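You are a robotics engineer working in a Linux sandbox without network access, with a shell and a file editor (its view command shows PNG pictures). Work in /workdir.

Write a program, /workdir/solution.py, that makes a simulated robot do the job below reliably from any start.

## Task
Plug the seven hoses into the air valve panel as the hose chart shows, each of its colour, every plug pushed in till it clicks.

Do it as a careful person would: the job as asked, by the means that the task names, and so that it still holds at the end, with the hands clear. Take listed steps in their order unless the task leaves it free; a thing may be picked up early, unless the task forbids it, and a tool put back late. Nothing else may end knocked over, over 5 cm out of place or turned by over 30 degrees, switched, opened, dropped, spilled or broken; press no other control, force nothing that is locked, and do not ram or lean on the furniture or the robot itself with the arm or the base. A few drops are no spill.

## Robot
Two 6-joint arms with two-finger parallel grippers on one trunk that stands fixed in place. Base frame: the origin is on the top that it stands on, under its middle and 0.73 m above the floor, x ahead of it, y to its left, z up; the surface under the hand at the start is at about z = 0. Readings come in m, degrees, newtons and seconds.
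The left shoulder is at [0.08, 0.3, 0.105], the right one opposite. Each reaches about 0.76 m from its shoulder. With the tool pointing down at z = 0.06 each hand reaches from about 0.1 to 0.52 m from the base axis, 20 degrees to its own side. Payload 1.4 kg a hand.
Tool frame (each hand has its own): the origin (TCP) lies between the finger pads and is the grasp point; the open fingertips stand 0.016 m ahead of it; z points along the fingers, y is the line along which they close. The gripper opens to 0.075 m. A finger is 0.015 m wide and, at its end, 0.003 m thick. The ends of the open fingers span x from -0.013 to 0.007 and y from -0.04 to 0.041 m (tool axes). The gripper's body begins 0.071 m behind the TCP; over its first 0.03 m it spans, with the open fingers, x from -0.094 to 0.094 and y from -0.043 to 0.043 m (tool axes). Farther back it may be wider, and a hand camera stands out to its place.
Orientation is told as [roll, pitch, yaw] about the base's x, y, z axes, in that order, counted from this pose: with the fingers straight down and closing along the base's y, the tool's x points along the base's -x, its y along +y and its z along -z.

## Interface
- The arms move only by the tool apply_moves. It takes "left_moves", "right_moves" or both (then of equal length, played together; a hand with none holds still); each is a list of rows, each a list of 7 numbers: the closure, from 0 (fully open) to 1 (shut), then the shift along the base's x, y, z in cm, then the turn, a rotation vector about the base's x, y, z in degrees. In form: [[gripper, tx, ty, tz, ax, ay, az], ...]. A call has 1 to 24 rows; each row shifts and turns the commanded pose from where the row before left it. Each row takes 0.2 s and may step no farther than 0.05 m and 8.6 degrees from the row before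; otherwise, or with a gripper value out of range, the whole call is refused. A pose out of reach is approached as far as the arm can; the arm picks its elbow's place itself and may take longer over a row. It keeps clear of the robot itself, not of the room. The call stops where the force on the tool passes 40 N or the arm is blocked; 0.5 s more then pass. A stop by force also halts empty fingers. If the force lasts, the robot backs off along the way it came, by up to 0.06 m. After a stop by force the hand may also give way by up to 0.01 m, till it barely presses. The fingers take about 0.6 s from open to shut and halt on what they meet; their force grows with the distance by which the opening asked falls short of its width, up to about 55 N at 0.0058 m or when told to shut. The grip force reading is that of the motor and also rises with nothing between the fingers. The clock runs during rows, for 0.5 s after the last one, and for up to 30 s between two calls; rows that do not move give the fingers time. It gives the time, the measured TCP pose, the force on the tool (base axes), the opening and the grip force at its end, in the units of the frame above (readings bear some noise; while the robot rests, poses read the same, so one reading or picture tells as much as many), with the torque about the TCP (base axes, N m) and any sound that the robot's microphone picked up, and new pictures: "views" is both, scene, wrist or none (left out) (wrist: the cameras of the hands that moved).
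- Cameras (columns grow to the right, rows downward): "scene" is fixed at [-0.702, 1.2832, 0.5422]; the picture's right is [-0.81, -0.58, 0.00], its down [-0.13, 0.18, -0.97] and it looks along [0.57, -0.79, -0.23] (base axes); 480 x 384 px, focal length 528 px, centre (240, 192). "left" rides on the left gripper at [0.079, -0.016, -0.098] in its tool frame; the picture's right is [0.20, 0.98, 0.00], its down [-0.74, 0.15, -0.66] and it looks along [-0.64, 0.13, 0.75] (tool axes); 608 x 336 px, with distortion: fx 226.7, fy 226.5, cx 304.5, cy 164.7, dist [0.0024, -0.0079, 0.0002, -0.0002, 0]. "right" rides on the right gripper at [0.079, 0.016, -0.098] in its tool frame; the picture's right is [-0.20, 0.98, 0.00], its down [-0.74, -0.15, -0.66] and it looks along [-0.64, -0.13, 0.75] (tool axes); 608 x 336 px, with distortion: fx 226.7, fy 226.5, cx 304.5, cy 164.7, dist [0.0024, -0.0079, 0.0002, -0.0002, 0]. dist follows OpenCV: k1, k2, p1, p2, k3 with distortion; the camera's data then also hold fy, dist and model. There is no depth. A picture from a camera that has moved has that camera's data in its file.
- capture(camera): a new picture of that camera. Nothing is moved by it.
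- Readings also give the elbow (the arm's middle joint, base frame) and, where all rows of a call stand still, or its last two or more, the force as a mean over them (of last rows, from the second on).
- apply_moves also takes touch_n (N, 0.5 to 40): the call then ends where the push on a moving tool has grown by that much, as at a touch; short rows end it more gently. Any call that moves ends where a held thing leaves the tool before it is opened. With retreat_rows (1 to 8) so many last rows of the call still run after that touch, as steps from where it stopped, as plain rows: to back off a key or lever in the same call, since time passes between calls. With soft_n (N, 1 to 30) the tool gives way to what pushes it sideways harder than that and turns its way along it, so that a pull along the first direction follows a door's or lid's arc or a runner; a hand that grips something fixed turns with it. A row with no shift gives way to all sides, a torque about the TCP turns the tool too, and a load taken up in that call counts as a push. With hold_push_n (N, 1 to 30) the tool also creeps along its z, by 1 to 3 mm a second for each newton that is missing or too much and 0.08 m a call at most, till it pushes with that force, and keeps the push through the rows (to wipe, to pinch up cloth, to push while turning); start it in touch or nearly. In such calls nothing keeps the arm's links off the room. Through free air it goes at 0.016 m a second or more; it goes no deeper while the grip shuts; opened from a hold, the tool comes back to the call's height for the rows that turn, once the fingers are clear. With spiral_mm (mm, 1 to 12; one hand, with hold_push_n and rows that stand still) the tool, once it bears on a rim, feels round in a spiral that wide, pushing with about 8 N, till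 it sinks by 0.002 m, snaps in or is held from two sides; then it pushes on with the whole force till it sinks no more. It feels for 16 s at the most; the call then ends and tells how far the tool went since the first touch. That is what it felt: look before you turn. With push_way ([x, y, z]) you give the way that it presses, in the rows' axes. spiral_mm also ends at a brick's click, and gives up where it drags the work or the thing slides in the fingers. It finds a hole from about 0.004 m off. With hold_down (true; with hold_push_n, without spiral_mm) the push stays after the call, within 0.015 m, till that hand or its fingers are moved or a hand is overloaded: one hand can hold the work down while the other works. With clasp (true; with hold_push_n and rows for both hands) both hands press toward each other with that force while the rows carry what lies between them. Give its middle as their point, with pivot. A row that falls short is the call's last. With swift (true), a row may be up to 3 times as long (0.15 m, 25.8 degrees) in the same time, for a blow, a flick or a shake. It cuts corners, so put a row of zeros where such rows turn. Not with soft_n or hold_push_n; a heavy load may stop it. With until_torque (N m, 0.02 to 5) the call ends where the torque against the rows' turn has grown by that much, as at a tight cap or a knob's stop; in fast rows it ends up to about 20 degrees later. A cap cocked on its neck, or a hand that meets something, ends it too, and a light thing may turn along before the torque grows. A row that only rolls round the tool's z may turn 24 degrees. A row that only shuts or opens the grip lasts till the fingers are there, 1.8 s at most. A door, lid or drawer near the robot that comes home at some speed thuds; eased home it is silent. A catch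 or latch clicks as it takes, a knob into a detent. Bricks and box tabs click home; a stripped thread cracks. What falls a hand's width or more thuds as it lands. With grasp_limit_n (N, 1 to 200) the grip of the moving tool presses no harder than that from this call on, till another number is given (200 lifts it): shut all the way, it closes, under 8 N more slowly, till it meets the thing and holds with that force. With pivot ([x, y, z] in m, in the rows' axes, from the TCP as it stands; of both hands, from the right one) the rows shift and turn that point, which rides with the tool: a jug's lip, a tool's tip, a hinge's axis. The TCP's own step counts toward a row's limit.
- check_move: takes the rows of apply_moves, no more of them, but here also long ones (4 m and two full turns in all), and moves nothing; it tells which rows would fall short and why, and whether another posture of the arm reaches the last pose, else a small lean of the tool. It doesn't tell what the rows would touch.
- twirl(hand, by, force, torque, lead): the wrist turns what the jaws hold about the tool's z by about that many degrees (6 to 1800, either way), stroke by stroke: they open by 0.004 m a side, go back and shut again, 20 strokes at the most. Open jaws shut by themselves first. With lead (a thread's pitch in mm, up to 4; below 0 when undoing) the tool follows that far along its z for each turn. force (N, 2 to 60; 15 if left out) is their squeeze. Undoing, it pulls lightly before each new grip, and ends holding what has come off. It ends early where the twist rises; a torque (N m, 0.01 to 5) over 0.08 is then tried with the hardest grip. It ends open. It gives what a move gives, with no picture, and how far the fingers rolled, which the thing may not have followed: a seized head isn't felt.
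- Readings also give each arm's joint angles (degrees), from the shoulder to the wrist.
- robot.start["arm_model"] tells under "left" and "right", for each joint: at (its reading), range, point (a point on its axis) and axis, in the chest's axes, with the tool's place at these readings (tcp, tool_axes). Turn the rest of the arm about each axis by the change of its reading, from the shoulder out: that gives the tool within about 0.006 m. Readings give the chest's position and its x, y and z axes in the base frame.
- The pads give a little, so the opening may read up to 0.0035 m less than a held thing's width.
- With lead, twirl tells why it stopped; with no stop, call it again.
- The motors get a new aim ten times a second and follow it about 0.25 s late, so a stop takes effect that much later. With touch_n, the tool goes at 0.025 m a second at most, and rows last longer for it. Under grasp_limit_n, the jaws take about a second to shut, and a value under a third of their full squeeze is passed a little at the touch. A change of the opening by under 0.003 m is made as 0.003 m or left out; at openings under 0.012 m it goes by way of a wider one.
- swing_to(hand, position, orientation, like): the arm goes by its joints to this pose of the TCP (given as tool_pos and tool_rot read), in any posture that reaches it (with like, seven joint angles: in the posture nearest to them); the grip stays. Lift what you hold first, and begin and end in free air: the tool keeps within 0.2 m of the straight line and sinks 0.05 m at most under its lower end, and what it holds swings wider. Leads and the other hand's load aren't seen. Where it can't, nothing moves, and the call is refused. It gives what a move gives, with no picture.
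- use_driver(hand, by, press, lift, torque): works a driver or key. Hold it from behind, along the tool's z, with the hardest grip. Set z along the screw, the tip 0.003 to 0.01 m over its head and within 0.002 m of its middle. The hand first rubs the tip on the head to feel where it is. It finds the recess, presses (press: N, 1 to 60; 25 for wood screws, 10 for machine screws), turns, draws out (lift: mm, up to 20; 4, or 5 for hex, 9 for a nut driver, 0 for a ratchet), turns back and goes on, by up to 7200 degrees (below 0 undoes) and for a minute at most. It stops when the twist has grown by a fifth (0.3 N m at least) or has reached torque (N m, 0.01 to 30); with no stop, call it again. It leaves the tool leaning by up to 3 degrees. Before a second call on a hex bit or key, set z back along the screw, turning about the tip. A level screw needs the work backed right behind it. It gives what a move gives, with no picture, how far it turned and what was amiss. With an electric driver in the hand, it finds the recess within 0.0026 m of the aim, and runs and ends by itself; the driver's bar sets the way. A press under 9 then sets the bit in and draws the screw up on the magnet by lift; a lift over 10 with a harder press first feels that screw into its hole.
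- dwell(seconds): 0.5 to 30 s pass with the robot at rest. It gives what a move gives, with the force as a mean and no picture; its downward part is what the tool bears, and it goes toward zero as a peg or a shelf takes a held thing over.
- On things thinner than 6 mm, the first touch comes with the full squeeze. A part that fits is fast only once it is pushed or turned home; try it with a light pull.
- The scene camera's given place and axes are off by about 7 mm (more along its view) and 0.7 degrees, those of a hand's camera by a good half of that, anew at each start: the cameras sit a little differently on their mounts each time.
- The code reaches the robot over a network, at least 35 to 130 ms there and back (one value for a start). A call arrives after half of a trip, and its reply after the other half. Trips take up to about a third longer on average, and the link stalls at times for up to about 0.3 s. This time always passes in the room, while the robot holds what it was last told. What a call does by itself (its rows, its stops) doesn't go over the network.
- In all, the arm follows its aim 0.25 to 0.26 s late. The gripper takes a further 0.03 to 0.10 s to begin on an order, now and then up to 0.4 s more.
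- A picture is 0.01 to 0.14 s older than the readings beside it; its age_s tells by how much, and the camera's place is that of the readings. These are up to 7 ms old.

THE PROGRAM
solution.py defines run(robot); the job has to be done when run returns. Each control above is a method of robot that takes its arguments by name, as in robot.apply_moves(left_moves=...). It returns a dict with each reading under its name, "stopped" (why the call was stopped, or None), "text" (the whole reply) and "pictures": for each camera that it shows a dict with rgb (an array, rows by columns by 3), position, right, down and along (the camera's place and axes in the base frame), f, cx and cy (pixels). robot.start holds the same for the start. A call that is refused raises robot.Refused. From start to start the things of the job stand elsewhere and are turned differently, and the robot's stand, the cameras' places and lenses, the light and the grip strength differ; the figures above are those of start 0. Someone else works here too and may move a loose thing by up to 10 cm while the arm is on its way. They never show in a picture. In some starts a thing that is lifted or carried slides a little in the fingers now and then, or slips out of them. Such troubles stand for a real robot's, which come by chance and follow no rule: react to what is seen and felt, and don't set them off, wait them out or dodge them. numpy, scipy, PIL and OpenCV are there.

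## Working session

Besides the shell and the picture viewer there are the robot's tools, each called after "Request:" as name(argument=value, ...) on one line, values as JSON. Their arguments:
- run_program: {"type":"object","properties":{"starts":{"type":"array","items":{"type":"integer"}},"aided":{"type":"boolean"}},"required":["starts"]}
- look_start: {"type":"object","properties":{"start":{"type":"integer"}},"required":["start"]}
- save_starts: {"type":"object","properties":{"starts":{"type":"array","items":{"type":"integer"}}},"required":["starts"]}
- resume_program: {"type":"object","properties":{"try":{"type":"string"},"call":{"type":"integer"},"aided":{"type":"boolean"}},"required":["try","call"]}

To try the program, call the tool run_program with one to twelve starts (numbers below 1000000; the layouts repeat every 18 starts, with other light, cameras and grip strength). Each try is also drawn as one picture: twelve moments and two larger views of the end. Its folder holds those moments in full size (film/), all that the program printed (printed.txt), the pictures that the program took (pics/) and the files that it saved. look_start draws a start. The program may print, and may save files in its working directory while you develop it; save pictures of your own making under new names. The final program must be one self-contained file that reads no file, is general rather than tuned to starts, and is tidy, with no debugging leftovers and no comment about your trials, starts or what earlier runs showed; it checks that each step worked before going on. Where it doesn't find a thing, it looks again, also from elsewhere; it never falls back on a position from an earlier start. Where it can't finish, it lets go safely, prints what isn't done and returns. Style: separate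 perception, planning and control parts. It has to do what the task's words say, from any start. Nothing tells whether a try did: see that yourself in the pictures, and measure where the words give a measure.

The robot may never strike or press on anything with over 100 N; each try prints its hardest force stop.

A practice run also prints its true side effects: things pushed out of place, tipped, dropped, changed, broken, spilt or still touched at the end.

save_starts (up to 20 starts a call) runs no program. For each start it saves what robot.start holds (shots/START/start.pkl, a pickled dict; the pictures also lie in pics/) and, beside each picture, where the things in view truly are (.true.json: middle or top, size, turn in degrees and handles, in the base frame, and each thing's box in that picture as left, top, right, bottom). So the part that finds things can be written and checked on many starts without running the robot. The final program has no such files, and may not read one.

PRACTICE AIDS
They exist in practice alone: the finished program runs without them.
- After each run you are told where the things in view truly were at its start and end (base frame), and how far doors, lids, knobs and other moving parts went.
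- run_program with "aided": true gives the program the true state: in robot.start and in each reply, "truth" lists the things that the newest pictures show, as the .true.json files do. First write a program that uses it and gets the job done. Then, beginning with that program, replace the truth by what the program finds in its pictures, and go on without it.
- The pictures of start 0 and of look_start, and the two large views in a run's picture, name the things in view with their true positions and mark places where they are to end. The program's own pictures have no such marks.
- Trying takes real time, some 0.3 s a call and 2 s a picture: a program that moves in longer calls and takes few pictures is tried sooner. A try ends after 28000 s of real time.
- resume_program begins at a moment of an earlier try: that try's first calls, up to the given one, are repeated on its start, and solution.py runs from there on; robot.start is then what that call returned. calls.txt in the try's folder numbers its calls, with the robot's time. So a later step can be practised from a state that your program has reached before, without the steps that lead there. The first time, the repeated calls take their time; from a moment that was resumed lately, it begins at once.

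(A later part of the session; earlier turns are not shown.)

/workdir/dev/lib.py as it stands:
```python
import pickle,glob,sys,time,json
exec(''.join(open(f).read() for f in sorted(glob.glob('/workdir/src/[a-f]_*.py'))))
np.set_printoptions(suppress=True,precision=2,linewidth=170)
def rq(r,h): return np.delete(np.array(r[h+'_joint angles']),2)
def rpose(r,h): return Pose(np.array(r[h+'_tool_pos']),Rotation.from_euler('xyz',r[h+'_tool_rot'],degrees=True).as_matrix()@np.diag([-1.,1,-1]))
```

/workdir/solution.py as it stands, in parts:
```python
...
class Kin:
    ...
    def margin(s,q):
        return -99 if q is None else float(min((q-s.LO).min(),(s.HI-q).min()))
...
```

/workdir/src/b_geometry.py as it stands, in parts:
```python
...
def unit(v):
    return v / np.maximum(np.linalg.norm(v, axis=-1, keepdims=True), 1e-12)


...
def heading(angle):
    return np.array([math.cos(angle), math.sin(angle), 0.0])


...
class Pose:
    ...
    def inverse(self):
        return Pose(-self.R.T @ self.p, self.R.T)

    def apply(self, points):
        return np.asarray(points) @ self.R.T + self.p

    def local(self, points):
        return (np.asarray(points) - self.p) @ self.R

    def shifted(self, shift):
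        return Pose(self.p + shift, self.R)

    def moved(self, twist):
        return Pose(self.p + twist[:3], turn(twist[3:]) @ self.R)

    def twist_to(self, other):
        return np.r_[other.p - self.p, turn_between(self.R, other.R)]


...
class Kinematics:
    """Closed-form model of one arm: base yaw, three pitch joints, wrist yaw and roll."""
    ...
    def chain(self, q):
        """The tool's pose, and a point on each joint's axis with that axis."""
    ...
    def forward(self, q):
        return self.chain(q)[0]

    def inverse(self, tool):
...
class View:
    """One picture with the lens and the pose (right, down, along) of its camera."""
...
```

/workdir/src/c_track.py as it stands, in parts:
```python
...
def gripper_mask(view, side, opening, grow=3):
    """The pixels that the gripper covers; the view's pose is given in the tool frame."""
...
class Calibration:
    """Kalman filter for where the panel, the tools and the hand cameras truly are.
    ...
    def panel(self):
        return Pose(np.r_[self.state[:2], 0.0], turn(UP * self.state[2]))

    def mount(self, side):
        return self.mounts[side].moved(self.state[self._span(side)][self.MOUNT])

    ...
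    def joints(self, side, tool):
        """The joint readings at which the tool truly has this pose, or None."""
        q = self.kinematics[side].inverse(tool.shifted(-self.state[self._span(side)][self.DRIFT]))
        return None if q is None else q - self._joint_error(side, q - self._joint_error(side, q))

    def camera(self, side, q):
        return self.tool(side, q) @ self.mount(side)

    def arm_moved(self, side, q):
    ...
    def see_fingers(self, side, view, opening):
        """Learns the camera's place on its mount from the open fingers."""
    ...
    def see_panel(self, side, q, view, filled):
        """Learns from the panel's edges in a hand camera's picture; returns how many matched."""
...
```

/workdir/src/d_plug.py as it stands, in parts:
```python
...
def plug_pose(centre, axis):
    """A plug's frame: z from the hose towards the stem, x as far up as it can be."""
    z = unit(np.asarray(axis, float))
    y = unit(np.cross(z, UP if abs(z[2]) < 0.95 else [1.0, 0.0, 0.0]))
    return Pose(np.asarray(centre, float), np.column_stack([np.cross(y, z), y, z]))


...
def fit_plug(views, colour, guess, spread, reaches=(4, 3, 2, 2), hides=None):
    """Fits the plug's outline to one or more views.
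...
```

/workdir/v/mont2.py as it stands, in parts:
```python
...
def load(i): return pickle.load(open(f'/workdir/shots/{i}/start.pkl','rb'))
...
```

```bash
cd /workdir; cat > src/g_arm.py <<'E'


# ======================================================================================
# Control
# ======================================================================================

def read_pose(reply, side):
    R = Rotation.from_euler("xyz", reply[side + "_tool_rot"], degrees=True).as_matrix()
    return Pose(np.array(reply[side + "_tool_pos"]), R @ np.diag([-1.0, 1.0, -1.0]))


def line(start, end, step=0.03, angle=0.11):
    """Poses on the straight way to the end, without the start."""
    twist = start.twist_to(end)
    count = max(1, math.ceil(np.linalg.norm(twist[:3]) / step), math.ceil(np.linalg.norm(twist[3:]) / angle))
    return [start.moved(twist * k / count) for k in range(1, count + 1)]


class Arm:
    """Moves one tool to true poses; each joint is led by as much as its friction holds it back."""

    FRICTION = 0.85 * np.array([0.35, 1.0, 1.3, 1.15, 0.7, 0.85])

    def __init__(self, robot, side, calibration):
        self.robot, self.side, self.calibration = robot, side, calibration
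        self.kinematics = calibration.kinematics[side]
        self.lead, self.closure = np.zeros(6), 0.0
        self._read(robot.start)

    def _read(self, reply):
        self.reply = reply
        self.q = self.kinematics.inverse(read_pose(reply, self.side))
        self.width = reply[self.side + "_grip_width"]
        self.force = np.array(reply[self.side + "_contact_force"])
        self.calibration.arm_moved(self.side, self.q)

    @property
    def tool(self):
        return self.calibration.tool(self.side, self.q)

    def _rows(self, path):
        """Rows that lead the joints along a path, and the lead that they are left with."""
        rows, lead, last = [], self.lead, self.q
        aim = self.kinematics.forward(last + lead)
        for q in path:
            lead = np.clip(lead + 8 * (q - last), -self.FRICTION, self.FRICTION)
            last = q
            for pose in line(aim, self.kinematics.forward(q + lead), 0.048, 0.145):
                twist = aim.twist_to(pose)
                rows.append([self.closure, *(twist[:3] * 100), *np.degrees(twist[3:])])
                aim = pose
        return rows, lead

    def send(self, rows, **options):
        moves = {self.side + "_moves": [[float(v) for v in row] for row in rows]}
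        self._read(self.robot.apply_moves(**moves, **options))
        return self.reply

    def still(self, count=1):
        return [[self.closure, 0, 0, 0, 0, 0, 0]] * count

    def follow(self, path, **options):
        """Runs through joint readings; returns why it was stopped, or None."""
        rows, lead = self._rows(path)
        for first in range(0, len(rows), 24):
            if self.send(rows[first:first + 24], **options)["stopped"]:
                break
        self.lead = lead
        return self.reply["stopped"]

    def move(self, poses, **options):
        return self.follow([self.calibration.joints(self.side, pose) for pose in poses], **options)

    def settle(self, pose, tolerance=0.0005, tries=4):
        """Corrects until the tool rests at the pose; returns the distance left."""
        for _ in range(tries):
            twist = self.tool.twist_to(pose)
            if np.linalg.norm(twist[:3]) < tolerance and np.linalg.norm(twist[3:]) < 20 * tolerance:
                break
            self.move([pose])
        return np.linalg.norm(self.tool.p - pose.p)

    def grip(self, opening, **options):
        self.closure = 1 - opening / FULL_OPENING
        self.send(self.still(), **options)

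    def look(self):
        view = View(self.robot.capture(camera=self.side)["pictures"][self.side])
        view.blocked = gripper_mask(view.at(self.calibration.mount(self.side)), self.side, self.width)
        return view.at(self.calibration.camera(self.side, self.q))
E
cat > dev/harness.py <<'E'


# ---------------- dev harness ----------------
import pickle, time, traceback, os
np.set_printoptions(suppress=True, precision=2, linewidth=200)
def log(*a):
    with open('dev.txt','a') as f: print(*a,file=f)
class Spy:
    def __init__(s,robot,n0=0):
        s.r=robot; s.start=robot.start; s.Refused=robot.Refused; s.calls=[]; s.n=n0
    def __getattr__(s,name):
        if name.startswith('__'): raise AttributeError(name)
        f=getattr(s.r,name)
        def g(**k):
            r=f(**k); s.n+=1; s.calls.append((s.n,name,k,r))
            if r.get('stopped'): log('   [%d] STOP'%s.n,r['stopped'])
            for l in r['text'].split('\n'):
                if not l.startswith(('left_','right_','time_s','chest','left joints','right joints')) and name!='capture' and l.strip(): log('   [%d] >'%s.n,l[:300])
            return r
        return g
    def save(s): pickle.dump(s.calls,open('calls.pkl','wb'))
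    def __reduce__(s): return (dict,())
def checkpoint(spy,name,state):
    pickle.dump(state,open('ck_%s.pkl'%name,'wb')); log('== checkpoint',name,'call',spy.n)
def run(robot):
    spy=Spy(robot,globals().get('N0',0))
    try: main(spy)
    except Exception: log(traceback.format_exc()); print(traceback.format_exc()[-600:])
    finally: spy.save()
E
cat > dev/xlib.py <<'E'

def grasp_R(a,b,phi):
    a=unit(np.asarray(a,float)); b=unit(b-a*(a@b)); y=np.cross(b,a); c,s=math.cos(phi),math.sin(phi)
    return np.column_stack([c*a-s*b,y,s*a+c*b])
def lean(h_deg,tilt):
    return Rotation.from_euler('yz',[-tilt,h_deg],degrees=True).as_matrix()@np.diag([-1.,1,-1])
def setup(robot,panel):
    st=robot.start
    kin={h:Kinematics(h,st['arm_model'][h],st['chest position']) for h in SIDES}
    mounts={h:read_pose(st,h).inverse()@View(st['pictures'][h]).pose for h in SIDES}
    cal=Calibration(kin,mounts); cal.state[:3]=panel
    arms={h:Arm(robot,h,cal) for h in SIDES}
    for h in SIDES: log('fingers',cal.see_fingers(h,View(st['pictures'][h]),arms[h].width))
    return cal,arms
def jgo(arm,pose,**k):
    q=arm.calibration.joints(arm.side,pose); assert arm.kinematics.margin(q)>2,('margin',q)
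    n=max(2,int(np.abs(q-arm.q).max()/5)+1)
    arm.follow([arm.q+(q-arm.q)*t/n for t in range(1,n+1)],**k); rep(arm,pose,'jgo')
def lgo(arm,pose,step=0.03,**k):
    P=line(arm.tool,pose,step); m=min(arm.kinematics.margin(arm.calibration.joints(arm.side,p)) for p in P); assert m>2,('margin',m)
    s=arm.move(P,**k); rep(arm,pose,'lgo'); return s
def rep(arm,pose,tag):
    q=arm.calibration.joints(arm.side,pose)
    log('[%d]'%arm.robot.n,tag,arm.side,'err mm',(arm.tool.p-pose.p)*1000,'dq',arm.q-q,'F',arm.force,'w',arm.width)
def settle(arm,pose,tol=0.0005,n=4):
    for _ in range(n):
        if np.linalg.norm(arm.tool.p-pose.p)<tol: break
        arm.move([pose]); rep(arm,pose,'settle')
def seepanel(arm,filled=()):
    v=arm.look(); n=arm.calibration.see_panel(arm.side,arm.q,v,filled)
    log('[%d]'%arm.robot.n,'panel',arm.side,n,arm.calibration.state[:3]*1000)
    return v.at(arm.calibration.camera(arm.side,arm.q))
def truth(arm,name='plug'):
    return [(t['name'],np.array(t['centre']),t.get('tilt')) for t in arm.robot.calls[-1][3].get('truth',[]) if name in t['name']]
E
cat > dev/x1.py <<'E'
def main(robot):
    cal,arms=setup(robot,[0.3645,0.021,-0.005]); L,R=arms['left'],arms['right']
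    for arm,s in ((R,-1),(L,1)):
        for p,hd,t in (((0.33,s*0.16,0.14),-s*35,25),((0.33,s*0.05,0.15),-s*20,15),((0.3,s*0.1,0.1),-s*40,50)):
            jgo(arm,Pose(np.array(p),lean(hd,t))); seepanel(arm)
        if arm is R: jgo(R,Pose(np.array([0.36,-0.17,0.13]),lean(70,45)))
    # yellow plug
    c=np.array([0.324,0.251,0.00635]); a=unit(c-[0.319,0.271,0.00635])
    phi=math.radians(36)
    def tool_for(c,a,up=0.0):
        Rm=grasp_R(a,-UP,phi); return Pose(c-Rm@np.array([0.001,0,0.0135])+UP*up,Rm)
    L.closure=1-0.03/0.075
    jgo(L,tool_for(c,a,0.12)); 
    lgo(L,tool_for(c,a,0.04))
    v=L.look()
    plug=plug_pose(c,a)
    for reaches in ((12,8,5,3,2),(3,2,2)):
        plug,share,cov=fit_plug([v],'yellow',plug,[0.001,0.01,0.01,0.2,0.02,0.5],reaches)
        log('plug',plug.p*1000,plug.R[:,2],share)
    checkpoint(robot,'a',(cal,arms,plug))
    c=plug.p; a=unit(plug.R[:,2]*[1,1,0])
    T=tool_for(c,a,0.015); lgo(L,T); settle(L,T)
    v=L.look()
    plug,share,cov=fit_plug([v],'yellow',plug,[0.001,0.003,0.003,0.1,0.02,0.5]); log('plug',plug.p*1000,plug.R[:,2],share)
    c=plug.p; a=unit(plug.R[:,2]*[1,1,0])
    T=tool_for(c,a,-0.008); lgo(L,T,step=0.004,touch_n=4); log('tcp',L.tool.p*1000,'plug in tool',L.tool.local(plug.p)*1000)
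    L.look()
    L.grip(0.0); log('w',L.width,L.reply['left_grasp_force'],L.force)
    v=L.look()
    plug,share,cov=fit_plug([v],'yellow',plug,[0.001,0.003,0.003,0.1,0.02,0.5]); log('plug',plug.p*1000,plug.R[:,2],share)
    held=L.tool.inverse()@plug; log('held',held.p*1000,held.R[:,2])
    lgo(L,L.tool.shifted(UP*0.08)); v=L.look()
    p2,share,cov=fit_plug([v],'yellow',L.tool@held,[0.002,0.002,0.002,0.03,0.05,0.5]); h2=L.tool.inverse()@p2; log('held',h2.p*1000,h2.R[:,2],share)
    checkpoint(robot,'b',(cal,arms,held))
    S=cal.panel.apply(np.r_[SOCKETS[5],COLLAR_TOP])
    Rm=grasp_R(-UP,heading(math.radians(-20)),phi)
    def at(h): return Pose(S+UP*(h+STEM_END)-Rm@held.p,Rm)
    jgo(L,at(0.04)); v=seepanel(L); seepanel(R); robot.capture(camera='scene')
    p2,share,cov=fit_plug([v],'yellow',L.tool@held,[0.002,0.002,0.002,0.03,0.05,0.5]); h2=L.tool.inverse()@p2; log('held',h2.p*1000,h2.R[:,2],share)
    S=cal.panel.apply(np.r_[SOCKETS[5],COLLAR_TOP])
    lgo(L,at(0.005),step=0.01); settle(L,at(0.005)); seepanel(L); seepanel(R)
    checkpoint(robot,'c',(cal,arms,held))
E
cat > dev/mk.sh <<'E'
#!/bin/bash
# mk.sh experiment.py : build solution.py for an experiment
cd /workdir; cat src/*.py dev/harness.py dev/xlib.py "$@" > solution.py; python3 -c "import ast;ast.parse(open('/workdir/solution.py').read())"
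E
chmod +x dev/mk.sh; dev/mk.sh dev/x1.py
sed -i 's/\[a-f\]_/[a-z]_/' dev/lib.py
```

```text
(no output)
```

Request:
run_program(starts=[2], aided=true)

```text
start 2: the program ran to its end; ended at 27 s after 17 calls; force stops 0; side effects: none; picture: runs/006_start2/film.png
truly, at the start (base frame, m): blue air hose middle [0.168, 0.238, 0.003]; blue hose plug middle [0.15, 0.158, 0.006], turned 160.0 degrees; blue hose plug middle [0.195, 0.161, 0.006], turned 164.0 degrees; blue air hose middle [0.213, -0.31, 0.003]; blue hose plug middle [0.209, -0.228, 0.006], turned 150.0 degrees; blue hose plug middle [0.253, -0.239, 0.006], turned 138.0 degrees; blue air hose middle [0.33, -0.332, 0.003]; blue hose plug middle [0.309, -0.253, 0.006], turned 162.0 degrees; blue hose plug middle [0.354, -0.254, 0.006], turned 150.0 degrees; yellow air hose middle [0.277, 0.346, 0.003]; yellow hose plug middle [0.281, 0.24, 0.006], turned 162.0 degrees; yellow hose plug middle [0.324, 0.251, 0.006], turned 170.0 degrees; yellow air hose middle [0.393, -0.353, 0.003]; yellow hose plug middle [0.399, -0.247, 0.006], turned 136.0 degrees; yellow hose plug middle [0.442, -0.259, 0.006], turned 138.0 degrees; red air hose middle [0.456, 0.354, 0.003]
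truly, at the end (base frame, m): blue air hose middle [0.168, 0.238, 0.003]; blue hose plug middle [0.15, 0.158, 0.006], turned 160.0 degrees; blue hose plug middle [0.195, 0.161, 0.006], turned 164.0 degrees; blue air hose middle [0.213, -0.31, 0.003]; blue hose plug middle [0.209, -0.228, 0.006], turned 150.0 degrees; blue hose plug middle [0.253, -0.239, 0.006], turned 138.0 degrees; blue air hose middle [0.33, -0.332, 0.003]; blue hose plug middle [0.309, -0.253, 0.006], turned 162.0 degrees; blue hose plug middle [0.354, -0.254, 0.006], turned 150.0 degrees; yellow air hose middle [0.277, 0.346, 0.003]; yellow hose plug middle [0.281, 0.24, 0.006], turned 162.0 degrees; yellow hose plug middle [0.324, 0.251, 0.006], turned 170.0 degrees; yellow air hose middle [0.393, -0.353, 0.003]; yellow hose plug middle [0.399, -0.247, 0.006], turned 136.0 degrees; red air hose middle [0.456, 0.354, 0.003]; red hose plug middle [0.422, 0.269, 0.006], turned 147.0 degrees
Traceback (most recent call last):
  File "solution.py", line 747, in run
    try: main(spy)
         ~~~~^^^^^
  File "solution.py", line 803, in main
    checkpoint(robot,'a',(cal,arms,plug))
    ~~~~~~~~~~^^^^^^^^^^^^^^^^^^^^^^^^^^^
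  File "solution.py", line 744, in checkpoint
    pickle.dump(state,open('ck_%s.pkl'%name,'wb')); log('== checkpoint',name,'call',spy.n)
    ~~~~~~~~~~~^^^^^^^^^^^^^^^^^^^^^^^^^^^^^^^^^^^
_pickle.PicklingError: Can't pickle <class '<run_path>.Calibration'>: import of module '<run_path>' failed
```

```bash
cd /workdir; cat runs/006_start2/dev.txt | head -40; cat >> dev/harness.py <<'E'
import sys, types
def _register():
    m=types.ModuleType('<run_path>'); m.__dict__.update(globals()); sys.modules['<run_path>']=m
_run=run
def run(robot): _register(); _run(robot)
def restore(robot,path):
    state=pickle.load(open('/workdir/runs/'+path,'rb'))
    for arm in (state[1].values() if isinstance(state,tuple) else state.arms.values()): arm.robot=robot; arm._read(robot.start)
    return state
E
cat >> dev/lib.py <<'E'
import types
_m=types.ModuleType('<run_path>'); _m.__dict__.update(globals()); sys.modules['<run_path>']=_m
E
dev/mk.sh dev/x1.py
```

```text
fingers True
fingers True
[1] jgo right err mm [-4.3 -3.5 -0.8] dq [-0.33 -0.07 -0.04  1.34 -0.13  0.17] F [1.6 0.8 1.2] w 0.075
[2] panel right 335 [366.85  19.14  12.07]
[3] jgo right err mm [2.17 2.93 2.01] dq [ 0.46 -0.14 -0.18 -0.76  0.62 -0.67] F [-3.  -3.3 -2.4] w 0.075
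[4] panel right 313 [369.1   19.83   1.99]
[5] jgo right err mm [-2.51 -2.66 -4.06] dq [-0.13  0.37 -0.21  1.35  0.09  0.66] F [0.7 1.3 1.5] w 0.075
[6] panel right 304 [369.62  19.11   3.38]
[7] jgo right err mm [7.77 0.22 0.91] dq [-0.23  0.47 -0.14 -2.02  0.18  1.61] F [-2.7  0.7 -1.2] w 0.075
[8] jgo left err mm [-3.6  2.8 -1.7] dq [-0.28  0.14 -0.02  1.12 -0.19  0.03] F [ 1.8 -0.4  1.8] w 0.075
[9] panel left 331 [371.73  17.58  -2.97]
[10] jgo left err mm [ 6.72 -4.63  2.33] dq [ 0.08  0.27 -0.73 -1.33  0.23 -1.46] F [-2.3  1.  -2.3] w 0.075
[11] panel left 314 [370.04  19.44   2.19]
[12] jgo left err mm [-6.5   4.47 -3.03] dq [ 0.56 -0.52 -0.17  2.6   1.19  1.52] F [ 0.9 -2.3  0.9] w 0.075
[13] panel left 316 [372.52  18.98  -5.8 ]
[15] jgo left err mm [ 4.07 -1.1   2.24] dq [ 1.54 -0.03 -1.67  0.19  2.02  1.5 ] F [-1.2 -1.2 -1.6] w 0.0296
[16] lgo left err mm [-8.92 -3.42  0.26] dq [-0.08 -0.36  0.69  2.01 -0.13  0.09] F [ 0.2 -0.4  0.3] w 0.0296
plug [329.25 252.59   6.28] [ 0.24 -0.97 -0.01] 0.85
plug [329.3  252.68   6.43] [ 0.24 -0.97 -0.03] 0.85
Traceback (most recent call last):
  File "solution.py", line 747, in run
    try: main(spy)
         ~~~~^^^^^
  File "solution.py", line 803, in main
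    checkpoint(robot,'a',(cal,arms,plug))
    ~~~~~~~~~~^^^^^^^^^^^^^^^^^^^^^^^^^^^
  File "solution.py", line 744, in checkpoint
    pickle.dump(state,open('ck_%s.pkl'%name,'wb')); log('== checkpoint',name,'call',spy.n)
    ~~~~~~~~~~~^^^^^^^^^^^^^^^^^^^^^^^^^^^^^^^^^^^
_pickle.PicklingError: Can't pickle <class '<run_path>.Calibration'>: import of module '<run_path>' failed
```

```bash
cd /workdir; cat > dev/fr.py <<'E'
exec(open('/workdir/dev/lib.py').read())
run=sys.argv[1]; s=sys.argv[2]
st=pickle.load(open(f'shots/{s}/start.pkl','rb'))
C=pickle.load(open(f'runs/{run}/calls.pkl','rb'))
for h in SIDES:
    k=Kinematics(h,st['arm_model'][h],st['chest position'])
    cmd=read_pose(st,h); q0=k.inverse(cmd); qc0=q0
    for n,name,a,r in C:
        if name=='apply_moves' and h+'_moves' in a:
            for row in a[h+'_moves']:
                prev=k.inverse(cmd); cmd=cmd.moved(np.r_[np.array(row[1:4])/100,np.radians(row[4:])])
            q=k.inverse(read_pose(r,h)); qc=k.inverse(cmd)
            print(h[0],n,len(a[h+'_moves']),'lastrow',qc-prev,'dq',q-q0,'cmd-q',qc-q,r['stopped'] or ''); q0=q
E
python3 dev/fr.py 006_start2 2
```

```text
l 8 7 lastrow [ 3.71 -4.45  4.55 -3.68 -0.44 -1.2 ] dq [ 25.71 -31.04  31.84 -24.62  -3.24  -8.39] cmd-q [ 0.58 -0.99  1.12 -2.1  -0.41 -0.76] 
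l 10 6 lastrow [ 2.54  3.98 -5.08  3.06  1.27  4.57] dq [ 15.34  23.76 -30.44  16.33   7.41  26.07] cmd-q [ 0.51  0.7  -0.91  1.71  1.07  2.01] 
l 12 13 lastrow [-0.19 -3.26  4.91 -4.31 -0.42 -1.63] dq [ -2.46 -41.97  63.75 -54.1   -5.03 -19.65] cmd-q [-0.27 -0.92  1.27 -2.6  -0.69 -1.05] 
l 14 24 lastrow [-1.8   0.64 -0.74  1.65 -1.09  2.41] dq [-43.25  14.68 -17.35  39.41 -24.71  61.05] cmd-q [-0.57  0.79 -1.09  1.21 -1.18  1.08] 
l 15 9 lastrow [-1.76  0.62 -0.71  1.63 -1.08  2.42] dq [-16.33   5.99  -6.64  15.08  -9.63  21.4 ] cmd-q [-0.32  0.52 -0.94  0.93 -1.35  1.3 ] 
l 16 3 lastrow [-0.51  3.11  4.22 -6.81 -0.67 -0.51] dq [ -1.61   6.36  15.2  -17.73  -2.15  -1.42] cmd-q [-0.24  0.86  0.64 -3.03 -1.23 -0.25] 
r 1 7 lastrow [ 3.71 -4.53  4.9  -4.01 -0.42 -1.22] dq [ 25.63 -31.75  34.28 -26.75  -3.07  -8.38] cmd-q [ 0.63 -0.78  1.15 -2.32 -0.47 -0.9 ] 
r 3 7 lastrow [ 2.37  3.53 -4.47  2.51  1.39  4.19] dq [ 17.09  24.15 -30.59  16.06   9.88  28.83] cmd-q [ 0.13  1.33 -1.52  0.99  0.64  1.  ] 
r 5 13 lastrow [-0.29 -3.19  4.93 -4.45 -0.54 -1.72] dq [ -3.87 -41.59  63.81 -55.7   -6.8  -21.71] cmd-q [-0.37 -0.57  1.12 -2.82 -0.75 -1.16] 
r 7 11 lastrow [-2.64  1.63 -2.4   2.78 -3.45 -4.54] dq [-29.47  17.82 -25.91  27.93 -37.15 -48.89] cmd-q [-0.3   0.81 -1.51  1.94 -2.03 -2.  ] 
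```

```bash
cd /workdir; cat > dev/x2.py <<'E'
def main(robot):
    cal,arms=setup(robot,[0.3645,0.021,-0.005]); L=arms['left']; k=L.kinematics
    cmd=[read_pose(robot.start,'left')]
    def goq(q,n,hold=0):
        q0=k.inverse(cmd[0]); rows=[]
        for t in range(1,n+1):
            P=k.forward(q0+(q-q0)*t/n); tw=cmd[0].twist_to(P); rows.append([0,*(tw[:3]*100),*np.degrees(tw[3:])]); cmd[0]=P
        L.send(rows+L.still(hold)); log('t',L.reply['time_s'],'dcmd',q-q0,'cmd-q',q-L.q,'F',L.force)
    def wait(n=1):
        L.send(L.still(n)); log('   wait t',L.reply['time_s'],'cmd-q',k.inverse(cmd[0])-L.q,'F',L.force)
    qa=k.inverse(Pose(np.array([0.35,0.1,0.1]),lean(-30,45))); qb=k.inverse(Pose(np.array([0.33,0.3,0.1]),lean(20,5)))
    goq(qa,14); wait(); wait(); wait(10)
    goq(qb,14); wait(); wait(); wait(10)
    goq(qa,24,0); wait(); wait(10)
    d=np.array([1,-1,1,-1,1,1.])
    q=qa
    for s in (1,1,1,1,1,1,-1,-1,-1,-1,-1,-1,-1,-1,1,1,1,1,1,1,1):
        q=q+0.5*s*d; goq(q,1)
    wait(10)
    for s in (-3,3,-3,3):
        q=q+s*d; goq(q,1); wait()
E
dev/mk.sh dev/x2.py
```

```text
(no output)
```

Request:
run_program(starts=[2], aided=true)

```text
start 2: the program ran to its end; ended at 49 s after 41 calls; force stops 0; side effects: none; picture: runs/007_start2/film.png
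truly, at the start (base frame, m): blue air hose middle [0.168, 0.238, 0.003]; blue hose plug middle [0.15, 0.158, 0.006], turned 160.0 degrees; blue hose plug middle [0.195, 0.161, 0.006], turned 164.0 degrees; blue air hose middle [0.213, -0.31, 0.003]; blue hose plug middle [0.209, -0.228, 0.006], turned 150.0 degrees; blue hose plug middle [0.253, -0.239, 0.006], turned 138.0 degrees; blue air hose middle [0.33, -0.332, 0.003]; blue hose plug middle [0.309, -0.253, 0.006], turned 162.0 degrees; blue hose plug middle [0.354, -0.254, 0.006], turned 150.0 degrees; yellow air hose middle [0.277, 0.346, 0.003]; yellow hose plug middle [0.281, 0.24, 0.006], turned 162.0 degrees; yellow hose plug middle [0.324, 0.251, 0.006], turned 170.0 degrees; yellow air hose middle [0.393, -0.353, 0.003]; yellow hose plug middle [0.399, -0.247, 0.006], turned 136.0 degrees; yellow hose plug middle [0.442, -0.259, 0.006], turned 138.0 degrees; red air hose middle [0.456, 0.354, 0.003]
truly, at the end (base frame, m): blue air hose middle [0.168, 0.238, 0.003]; blue hose plug middle [0.15, 0.158, 0.006], turned 160.0 degrees; blue hose plug middle [0.195, 0.161, 0.006], turned 164.0 degrees; blue air hose middle [0.213, -0.31, 0.003]; blue hose plug middle [0.209, -0.228, 0.006], turned 150.0 degrees; blue hose plug middle [0.253, -0.239, 0.006], turned 138.0 degrees; blue air hose middle [0.33, -0.332, 0.003]; blue hose plug middle [0.309, -0.253, 0.006], turned 162.0 degrees; blue hose plug middle [0.354, -0.254, 0.006], turned 150.0 degrees; yellow air hose middle [0.393, -0.353, 0.003]; yellow hose plug middle [0.399, -0.247, 0.006], turned 136.0 degrees; yellow hose plug middle [0.442, -0.259, 0.006], turned 138.0 degrees; red air hose middle [0.456, 0.354, 0.003]; red hose plug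 middle [0.422, 0.269, 0.006], turned 147.0 degrees; red hose plug middle [0.466, 0.263, 0.006], turned 151.0 degrees; red air hose middle [0.566, 0.288, 0.003]
```

```bash
cd /workdir; cat runs/007_start2/dev.txt
```

```text
fingers True
fingers True
t 3.4 dcmd [ 35.5  -35.83  53.05 -62.35   4.79   3.53] cmd-q [ 0.53 -0.56  0.73 -2.51  0.95  0.66] F [ 1.9 -1.3  1.1]
   wait t 4.2 cmd-q [ 0.4  -0.59  0.87 -1.34  0.57  0.42] F [ 1.3 -1.   1.7]
   wait t 5.0 cmd-q [ 0.39 -0.58  0.84 -1.32  0.56  0.42] F [ 1.8 -0.5  1.5]
   wait t 7.6 cmd-q [ 0.36 -0.55  0.77 -1.28  0.54  0.4 ] F [ 1.9 -0.3  0.3]
t 10.9 dcmd [-38.    15.44 -24.23  48.88  -2.74  13.71] cmd-q [-0.52  1.07 -1.41  1.82 -0.61  0.73] F [-2.2 -0.5 -1.5]
   wait t 11.7 cmd-q [-0.4   0.99 -1.29  0.67 -0.49  0.5 ] F [-2.  -0.1 -0.9]
   wait t 12.5 cmd-q [-0.35  1.   -1.3   0.7  -0.39  0.56] F [-3.1  0.2 -0.3]
   wait t 15.1 cmd-q [-0.34  0.96 -1.22  0.65 -0.4   0.47] F [-1.9  0.3 -1.8]
t 20.5 dcmd [ 38.   -15.44  24.23 -48.88   2.74 -13.71] cmd-q [ 0.44 -0.62  0.66 -1.47  0.79 -0.66] F [ 2.3 -1.6  0.5]
   wait t 21.2 cmd-q [ 0.34 -0.68  0.63 -0.7   0.6  -0.53] F [ 2.3 -1.1  1.4]
   wait t 23.8 cmd-q [ 0.35 -0.72  0.67 -0.8   0.68 -0.46] F [ 2.1 -1.3  1.5]
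t 24.6 dcmd [ 0.5 -0.5  0.5 -0.5  0.5  0.5] cmd-q [ 0.28 -0.91  0.95 -1.13  0.61  0.01] F [ 2.3 -1.6  0.8]
t 25.5 dcmd [ 0.5 -0.5  0.5 -0.5  0.5  0.5] cmd-q [ 0.35 -0.9   0.99 -1.32  0.69  0.45] F [ 2.3 -1.   1. ]
t 26.2 dcmd [ 0.5 -0.5  0.5 -0.5  0.5  0.5] cmd-q [ 0.32 -0.79  0.76 -1.05  0.58  0.57] F [ 3.8 -0.6  1. ]
t 27.0 dcmd [ 0.5 -0.5  0.5 -0.5  0.5  0.5] cmd-q [ 0.53 -0.73  0.8  -1.14  0.97  0.56] F [ 1.7 -1.   1.6]
t 27.8 dcmd [ 0.5 -0.5  0.5 -0.5  0.5  0.5] cmd-q [ 0.37 -0.82  0.77 -1.08  0.87  0.58] F [ 1.9 -1.1  1.6]
t 28.6 dcmd [ 0.5 -0.5  0.5 -0.5  0.5  0.5] cmd-q [ 0.24 -0.74  0.95 -1.3   0.82  0.79] F [ 2.  -1.2  1. ]
t 29.3 dcmd [-0.5  0.5 -0.5  0.5 -0.5 -0.5] cmd-q [-0.18 -0.24  0.43 -0.7   0.02  0.21] F [ 0.4 -1.3  1.1]
t 30.1 dcmd [-0.5  0.5 -0.5  0.5 -0.5 -0.5] cmd-q [-0.52  0.17  0.05 -0.33 -0.43 -0.26] F [ 0.2 -0.6  0.1]
t 30.9 dcmd [-0.5  0.5 -0.5  0.5 -0.5 -0.5] cmd-q [-0.48  0.61 -0.51  0.21 -0.71 -0.67] F [-1.4  0.1 -0.7]
t 31.7 dcmd [-0.5  0.5 -0.5  0.5 -0.5 -0.5] cmd-q [-0.43  0.69 -0.95  0.64 -0.56 -0.85] F [-1.7  0.2 -1. ]
t 32.4 dcmd [-0.5  0.5 -0.5  0.5 -0.5 -0.5] cmd-q [-0.61  0.66 -1.45  1.09 -0.71 -0.84] F [-2.4  1.3 -1.7]
t 33.2 dcmd [-0.5  0.5 -0.5  0.5 -0.5 -0.5] cmd-q [-0.5   0.79 -1.54  1.32 -0.55 -0.94] F [-2.6 -0.1 -1.2]
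t 34.0 dcmd [-0.5  0.5 -0.5  0.5 -0.5 -0.5] cmd-q [-0.65  0.79 -1.57  1.26 -0.76 -0.96] F [-2.6  0.5 -1.4]
t 34.8 dcmd [-0.5  0.5 -0.5  0.5 -0.5 -0.5] cmd-q [-0.57  0.83 -1.57  1.27 -0.6  -0.87] F [-2.4  0.9 -1.2]
t 35.5 dcmd [ 0.5 -0.5  0.5 -0.5  0.5  0.5] cmd-q [-0.08  0.3  -0.98  0.61  0.04 -0.24] F [-1.2  0.  -0.4]
t 36.3 dcmd [ 0.5 -0.5  0.5 -0.5  0.5  0.5] cmd-q [ 0.26 -0.14 -0.62  0.3   0.49  0.23] F [ 0.3 -0.2  0. ]
t 37.1 dcmd [ 0.5 -0.5  0.5 -0.5  0.5  0.5] cmd-q [ 0.38 -0.62 -0.09 -0.26  0.85  0.38] F [ 1.   0.6 -0.1]
t 37.9 dcmd [ 0.5 -0.5  0.5 -0.5  0.5  0.5] cmd-q [ 0.38 -1.03  0.39 -0.77  0.77  0.6 ] F [ 1.6 -0.5  0.3]
t 38.6 dcmd [ 0.5 -0.5  0.5 -0.5  0.5  0.5] cmd-q [ 0.33 -0.92  0.86 -1.2   0.75  0.69] F [ 1.9 -0.5  1.7]
t 39.4 dcmd [ 0.5 -0.5  0.5 -0.5  0.5  0.5] cmd-q [ 0.45 -0.77  0.74 -1.06  0.87  0.85] F [ 2.4 -1.   0.7]
t 40.2 dcmd [ 0.5 -0.5  0.5 -0.5  0.5  0.5] cmd-q [ 0.22 -0.66  0.69 -1.07  0.74  0.77] F [ 1.5 -1.7  1. ]
   wait t 42.8 cmd-q [ 0.2  -0.64  0.63 -0.84  0.63  0.71] F [ 1.7 -0.9  0.8]
t 43.5 dcmd [-3.  3. -3.  3. -3. -3.] cmd-q [-0.4   1.1  -1.88  1.65 -0.92 -0.96] F [-1.9  1.6 -1.4]
   wait t 44.3 cmd-q [-0.43  0.64 -1.32  0.98 -0.49 -0.32] F [-2.8  1.  -1.5]
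t 45.1 dcmd [ 3. -3.  3. -3.  3.  3.] cmd-q [ 0.3  -0.83  1.05 -1.42  1.11  1.08] F [ 0.8 -0.4  0.5]
   wait t 45.9 cmd-q [ 0.17 -0.69  0.88 -1.06  0.47  0.55] F [ 1.4 -0.2  1.8]
t 46.6 dcmd [-3.  3. -3.  3. -3. -3.] cmd-q [-0.44  1.24 -1.99  1.71 -1.14 -1.06] F [-1.9  1.4 -1.2]
   wait t 47.4 cmd-q [-0.37  0.86 -1.52  0.97 -0.29 -0.42] F [-2.7  0.1 -2.1]
t 48.2 dcmd [ 3. -3.  3. -3.  3.  3.] cmd-q [ 0.83 -0.71  0.9  -1.36  1.47  1.24] F [ 1.9 -1.1  1.1]
   wait t 49.0 cmd-q [ 0.72 -0.46  0.57 -0.94  0.95  0.73] F [ 2.5 -1.3  0.9]
```

```bash
cd /workdir; cat > dev/x3.py <<'E'
def main(robot):
    cal,arms=setup(robot,[0.3645,0.021,-0.005]); L=arms['left']; k=L.kinematics
    cmd=[read_pose(robot.start,'left')]
    L.closure=0.9
    def goq(q,n,hold=0):
        q0=k.inverse(cmd[0]); rows=[]
        for t in range(1,n+1):
            P=k.forward(q0+(q-q0)*t/n); tw=cmd[0].twist_to(P); rows.append([L.closure,*(tw[:3]*100),*np.degrees(tw[3:])]); cmd[0]=P
        L.send(rows+L.still(hold)); 
        T,at,ax=k.chain(L.q); J=np.vstack([np.cross(ax,T.p-at).T,ax.T]); F=np.r_[L.reply.get('left_mean force',L.force),L.reply['left_moment']]
        log('cmd-q',q-L.q,'F',F,'tau',-J.T@F,'p',T.p*1000)
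    for hd,t in ((50,0),(50,40),(100,35),(0,35)):
        goq(k.inverse(Pose(np.array([0.28,0.56,0.06]),lean(hd,t))),12)
        for z in (0.02,0.005,-0.005,-0.015,-0.025):
            goq(k.inverse(Pose(np.array([0.28,0.56,z]),lean(hd,t))),3,4)
        goq(k.inverse(Pose(np.array([0.28,0.56,0.06]),lean(hd,t))),4)
E
dev/mk.sh dev/x3.py
```

```text
(no output)
```

Request:
run_program(starts=[2], aided=true)

```text
start 2: the program ran to its end; ended at 42 s after 22 calls; force stops 1, the hardest at 48 N; side effects: none; picture: runs/008_start2/film.png
truly, at the start (base frame, m): blue air hose middle [0.168, 0.238, 0.003]; blue hose plug middle [0.15, 0.158, 0.006], turned 160.0 degrees; blue hose plug middle [0.195, 0.161, 0.006], turned 164.0 degrees; blue air hose middle [0.213, -0.31, 0.003]; blue hose plug middle [0.209, -0.228, 0.006], turned 150.0 degrees; blue hose plug middle [0.253, -0.239, 0.006], turned 138.0 degrees; blue air hose middle [0.33, -0.332, 0.003]; blue hose plug middle [0.309, -0.253, 0.006], turned 162.0 degrees; blue hose plug middle [0.354, -0.254, 0.006], turned 150.0 degrees; yellow air hose middle [0.277, 0.346, 0.003]; yellow hose plug middle [0.281, 0.24, 0.006], turned 162.0 degrees; yellow hose plug middle [0.324, 0.251, 0.006], turned 170.0 degrees; yellow air hose middle [0.393, -0.353, 0.003]; yellow hose plug middle [0.399, -0.247, 0.006], turned 136.0 degrees; yellow hose plug middle [0.442, -0.259, 0.006], turned 138.0 degrees; red air hose middle [0.456, 0.354, 0.003]
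truly, at the end (base frame, m): blue air hose middle [0.168, 0.238, 0.003]; blue hose plug middle [0.15, 0.158, 0.006], turned 160.0 degrees; blue hose plug middle [0.195, 0.161, 0.006], turned 164.0 degrees; blue air hose middle [0.213, -0.31, 0.003]; blue hose plug middle [0.209, -0.228, 0.006], turned 150.0 degrees; blue hose plug middle [0.253, -0.239, 0.006], turned 138.0 degrees; blue air hose middle [0.33, -0.332, 0.003]; blue hose plug middle [0.309, -0.253, 0.006], turned 162.0 degrees; blue hose plug middle [0.354, -0.254, 0.006], turned 150.0 degrees; yellow air hose middle [0.277, 0.346, 0.003]; yellow hose plug middle [0.281, 0.24, 0.006], turned 162.0 degrees; yellow hose plug middle [0.324, 0.251, 0.006], turned 170.0 degrees; yellow air hose middle [0.393, -0.353, 0.003]; yellow hose plug middle [0.399, -0.247, 0.006], turned 136.0 degrees; yellow hose plug middle [0.442, -0.259, 0.006], turned 138.0 degrees; red air hose middle [0.456, 0.354, 0.003]
 File "solution.py", line 801, in goq
    L.send(rows+L.still(hold));
    ~~~~~~^^^^^^^^^^^^^^^^^^^^
  File "solution.py", line 686, in send
    self._read(self.robot.apply_moves(**moves, **options))
               ~~~~~~~~~~~~~~~~~~~~~~^^^^^^^^^^^^^^^^^^^^
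  File "solution.py", line 735, in g
    r=f(**k); s.n+=1; s.calls.append((s.n,name,k,r))
           ~~~~~~~~~~~~^^
Refused: row 1 steps farther than a row can; nothing moved
```

```bash
cd /workdir; cat runs/008_start2/dev.txt
```

```text
fingers True
fingers True
cmd-q [-0.24  1.11  0.71 -0.82 -0.21 -0.34] F [ 0.    0.1   1.5  -0.04 -0.01  0.06] tau [ 0.08  0.46  0.31 -0.07  0.02 -0.06] p [281.3 559.9  69.4]
cmd-q [ 0.01  1.28  0.26 -0.44 -0.21 -0.19] F [ 0.2   0.4   1.15 -0.04  0.02  0.05] tau [ 0.09  0.36  0.33  0.02 -0.01 -0.05] p [280.5 561.4  28.4]
cmd-q [ 0.02  1.51  0.86 -1.37 -0.21 -0.18] F [ 0.6   0.94  6.03 -0.06  0.07  0.01] tau [ 0.06  1.95  1.47 -0.06 -0.04 -0.  ] p [280.6 561.6  17.4]
cmd-q [ 0.03  2.3   1.98 -3.28 -0.11 -0.07] F [ 1.34  1.95 12.27 -0.06  0.   -0.01] tau [ 0.07  4.12  3.16  0.03 -0.    0.02] p [280.7 561.5  17. ]
cmd-q [ 0.02  3.43  2.58 -4.71 -0.11 -0.08] F [ 0.87  1.46 16.98 -0.13  0.04  0.03] tau [ 0.12  5.49  3.81 -0.38  0.01 -0.02] p [280.7 561.4  16.3]
cmd-q [ 0.07  4.65  3.11 -6.17 -0.11 -0.13] F [ 0.47  0.81 22.12 -0.17  0.06 -0.01] tau [ 0.05  7.04  4.58 -0.77  0.04  0.02] p [280.4 561.5  15.9]
cmd-q [ 0.07 -1.1  -1.52  2.22 -0.1  -0.13] F [ 0.6  -1.   -0.7   0.03  0.    0.01] tau [-0.37 -0.22 -0.23 -0.04  0.16 -0.06] p [280.  560.9  46.7]
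cmd-q [-0.21 -1.    1.13 -2.03 -0.47  0.15] F [ 1.4   2.9   0.9  -0.05  0.03  0.  ] tau [ 0.27  0.38  1.22  0.72 -0.13  0.03] p [278.3 558.4  57.2]
cmd-q [-0.06  0.71  0.9  -1.11 -0.34  0.19] F [ 0.28  0.03  1.15 -0.03  0.04  0.02] tau [-0.05  0.34  0.41  0.14  0.01 -0.02] p [280.9 562.3  26.9]
cmd-q [ 0.05  1.26  1.09 -2.25 -0.28  0.27] F [-1.91 -2.67  7.44 -0.03  0.05  0.03] tau [-0.06  2.04  1.23  0.15 -0.   -0.02] p [279.4 561.3  13.5]
cmd-q [ 0.09  3.17  1.67 -4.33 -0.19  0.37] F [-6.67 -8.67 18.26 -0.05  0.2   0.06] tau [-0.1   4.69  1.95 -0.24 -0.07  0.02] p [279.1 561.   12.9]
cmd-q [ 0.12  4.69  2.08 -6.26 -0.16  0.4 ] F [-10.68 -13.54  25.6   -0.03   0.19   0.07] tau [-0.11  6.39  2.02 -0.65 -0.08  0.01] p [278.3 560.3   9.4]
   [13] STOP stopped in row 4 (left hand): the force on the tool passed its limit at 48 N (the readings are from after the stop); the commanded pose is now the measured one
   [13] > stops so far: 1, the hardest at 48 N
   [13] > stopped in row 4 (left hand): the force on the tool passed its limit at 48 N (the readings are from after the stop); the commanded pose is now the measured one
cmd-q [-0.05  7.55  2.61 -8.56 -0.38  0.26] F [-2.7  -4.6   7.2   0.04  0.06 -0.01] tau [-0.32  1.82  0.51 -0.19  0.09  0.02] p [279.4 560.8  13.2]
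   [14] > stops so far: 1, the hardest at 48 N
cmd-q [ 0.03  2.76  3.77 -4.63 -0.46  0.18] F [ 1.3  -0.4  -1.4   0.04 -0.03  0.01] tau [-0.42 -0.4  -0.32 -0.02  0.2  -0.06] p [281.1 563.8  89.4]
   [15] > stops so far: 1, the hardest at 48 N
cmd-q [ 0.14  2.79  4.32 -6.04  0.59  1.94] F [-3.4  -0.5  -0.2  -0.01 -0.05 -0.04] tau [ 0.73 -0.07 -0.83 -0.65 -0.29  0.16] p [278.5 558.6  91.6]
   [16] > stops so far: 1, the hardest at 48 N
cmd-q [ 0.1   4.18  5.03 -8.49 -0.03  0.77] F [ 0.    0.48  1.06 -0.04 -0.01 -0.01] tau [ 0.09  0.33  0.39  0.12 -0.07  0.  ] p [278.4 559.9  60.1]
   [17] > stops so far: 1, the hardest at 48 N
cmd-q [ 0.05  4.56  4.95 -8.62 -0.04  0.72] F [-0.09  0.49  1.33 -0.05  0.   -0.02] tau [ 0.11  0.4   0.44  0.1  -0.09  0.02] p [280.  560.9  46.2]
   [18] > stops so far: 1, the hardest at 48 N
cmd-q [ 0.02  4.89  4.68 -8.79 -0.11  0.65] F [-0.19  0.41  1.21 -0.08 -0.03  0.01] tau [ 0.15  0.36  0.36  0.07 -0.05 -0.01] p [279.9 560.8  36.2]
   [19] > stops so far: 1, the hardest at 48 N
cmd-q [ 0.04  5.2   4.36 -8.7  -0.07  0.78] F [-0.15  0.39  1.38 -0.07  0.05 -0.01] tau [ 0.12  0.37  0.36  0.03 -0.11  0.05] p [280.1 561.1  26. ]
   [20] > stops so far: 1, the hardest at 48 N
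cmd-q [ 0.07  5.34  4.28 -8.72 -0.03  0.74] F [ 0.2   0.31  1.18 -0.08  0.02 -0.03] tau [-0.01  0.34  0.39  0.08 -0.01  0.03] p [281.1 562.   16. ]
   [21] > stops so far: 1, the hardest at 48 N
cmd-q [-0.12  1.15  4.35 -4.93 -0.13  0.6 ] F [-0.6   0.3  -1.8  -0.04 -0.07 -0.01] tau [ 0.21 -0.55 -0.59 -0.14  0.06 -0.  ] p [282.3 561.9  84.4]
Traceback (most recent call last):
  File "solution.py", line 747, in run
    try: main(spy)
         ~~~~^^^^^
  File "solution.py", line 805, in main
    goq(k.inverse(Pose(np.array([0.28,0.56,0.06]),lean(hd,t))),12)
    ~~~^^^^^^^^^^^^^^^^^^^^^^^^^^^^^^^^^^^^^^^^^^^^^^^^^^^^^^^^^^^
  File "solution.py", line 801, in goq
    L.send(rows+L.still(hold));
    ~~~~~~^^^^^^^^^^^^^^^^^^^^
  File "solution.py", line 686, in send
    self._read(self.robot.apply_moves(**moves, **options))
               ~~~~~~~~~~~~~~~~~~~~~~^^^^^^^^^^^^^^^^^^^^
  File "solution.py", line 735, in g
    r=f(**k); s.n+=1; s.calls.append((s.n,name,k,r))
Refused: row 1 steps farther than a row can; nothing moved
```

```bash
cd /workdir; python3 - <<'E'
s=open('src/g_arm.py').read()
s=s.replace("FRICTION = 0.85 * np.array([0.35, 1.0, 1.3, 1.15, 0.7, 0.85])","FRICTION = np.array([0.36, 0.68, 0.98, 0.95, 0.5, 0.55])\n    STIFFNESS = np.radians([80.0, 80.0, 80.0, 10.0, 10.0, 10.0])")
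s=s.replace('''    def follow(self, path, **options):
        """Runs through joint readings; returns why it was stopped, or None."""
        rows, lead = self._rows(path)
''','''    def follow(self, path, rest=2, **options):
        """Runs through joint readings; returns why it was stopped, or None."""
        rows, lead = self._rows(path)
        rows += self.still(rest)
''')
open('src/g_arm.py','w').write(s)
s=open('dev/x1.py').read()
s=s.replace("touch_n=4)","touch_n=3,rest=0)")
open('dev/x1.py','w').write(s)
E
dev/mk.sh dev/x1.py
```

```text
(no output)
```

Request:
run_program(starts=[2], aided=true)

```text
start 2: the program ran to its end; ended at 56 s after 41 calls; force stops 0; side effects: ap plug10 is still touched; ap yellow hose3 is still touched; picture: runs/009_start2/film.png
truly, at the start (base frame, m): blue air hose middle [0.168, 0.238, 0.003]; blue hose plug middle [0.15, 0.158, 0.006], turned 160.0 degrees; blue hose plug middle [0.195, 0.161, 0.006], turned 164.0 degrees; blue air hose middle [0.213, -0.31, 0.003]; blue hose plug middle [0.209, -0.228, 0.006], turned 150.0 degrees; blue hose plug middle [0.253, -0.239, 0.006], turned 138.0 degrees; blue air hose middle [0.33, -0.332, 0.003]; blue hose plug middle [0.309, -0.253, 0.006], turned 162.0 degrees; blue hose plug middle [0.354, -0.254, 0.006], turned 150.0 degrees; yellow air hose middle [0.277, 0.346, 0.003]; yellow hose plug middle [0.281, 0.24, 0.006], turned 162.0 degrees; yellow hose plug middle [0.324, 0.251, 0.006], turned 170.0 degrees; yellow air hose middle [0.393, -0.353, 0.003]; yellow hose plug middle [0.399, -0.247, 0.006], turned 136.0 degrees; yellow hose plug middle [0.442, -0.259, 0.006], turned 138.0 degrees; red air hose middle [0.456, 0.354, 0.003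]
truly, at the end (base frame, m): blue air hose middle [0.168, 0.238, 0.003]; blue hose plug middle [0.15, 0.158, 0.006], turned 160.0 degrees; blue hose plug middle [0.195, 0.161, 0.006], turned 164.0 degrees; blue air hose middle [0.213, -0.31, 0.003]; blue hose plug middle [0.209, -0.228, 0.006], turned 150.0 degrees; blue hose plug middle [0.253, -0.239, 0.006], turned 138.0 degrees; blue air hose middle [0.33, -0.332, 0.003]; blue hose plug middle [0.309, -0.253, 0.006], turned 162.0 degrees; blue hose plug middle [0.354, -0.254, 0.006], turned 150.0 degrees; yellow air hose middle [0.407, 0.213, 0.073]; yellow hose plug middle [0.293, 0.222, 0.009], turned 100.0 degrees; yellow hose plug middle [0.377, 0.153, 0.069], turned 161.0 degrees; yellow air hose middle [0.393, -0.353, 0.003]; red air hose middle [0.456, 0.354, 0.003]; red hose plug middle [0.422, 0.269, 0.006], turned 147.0 degrees; red hose plug middle [0.466, 0.263, 0.006], turned 151.0 degrees
```

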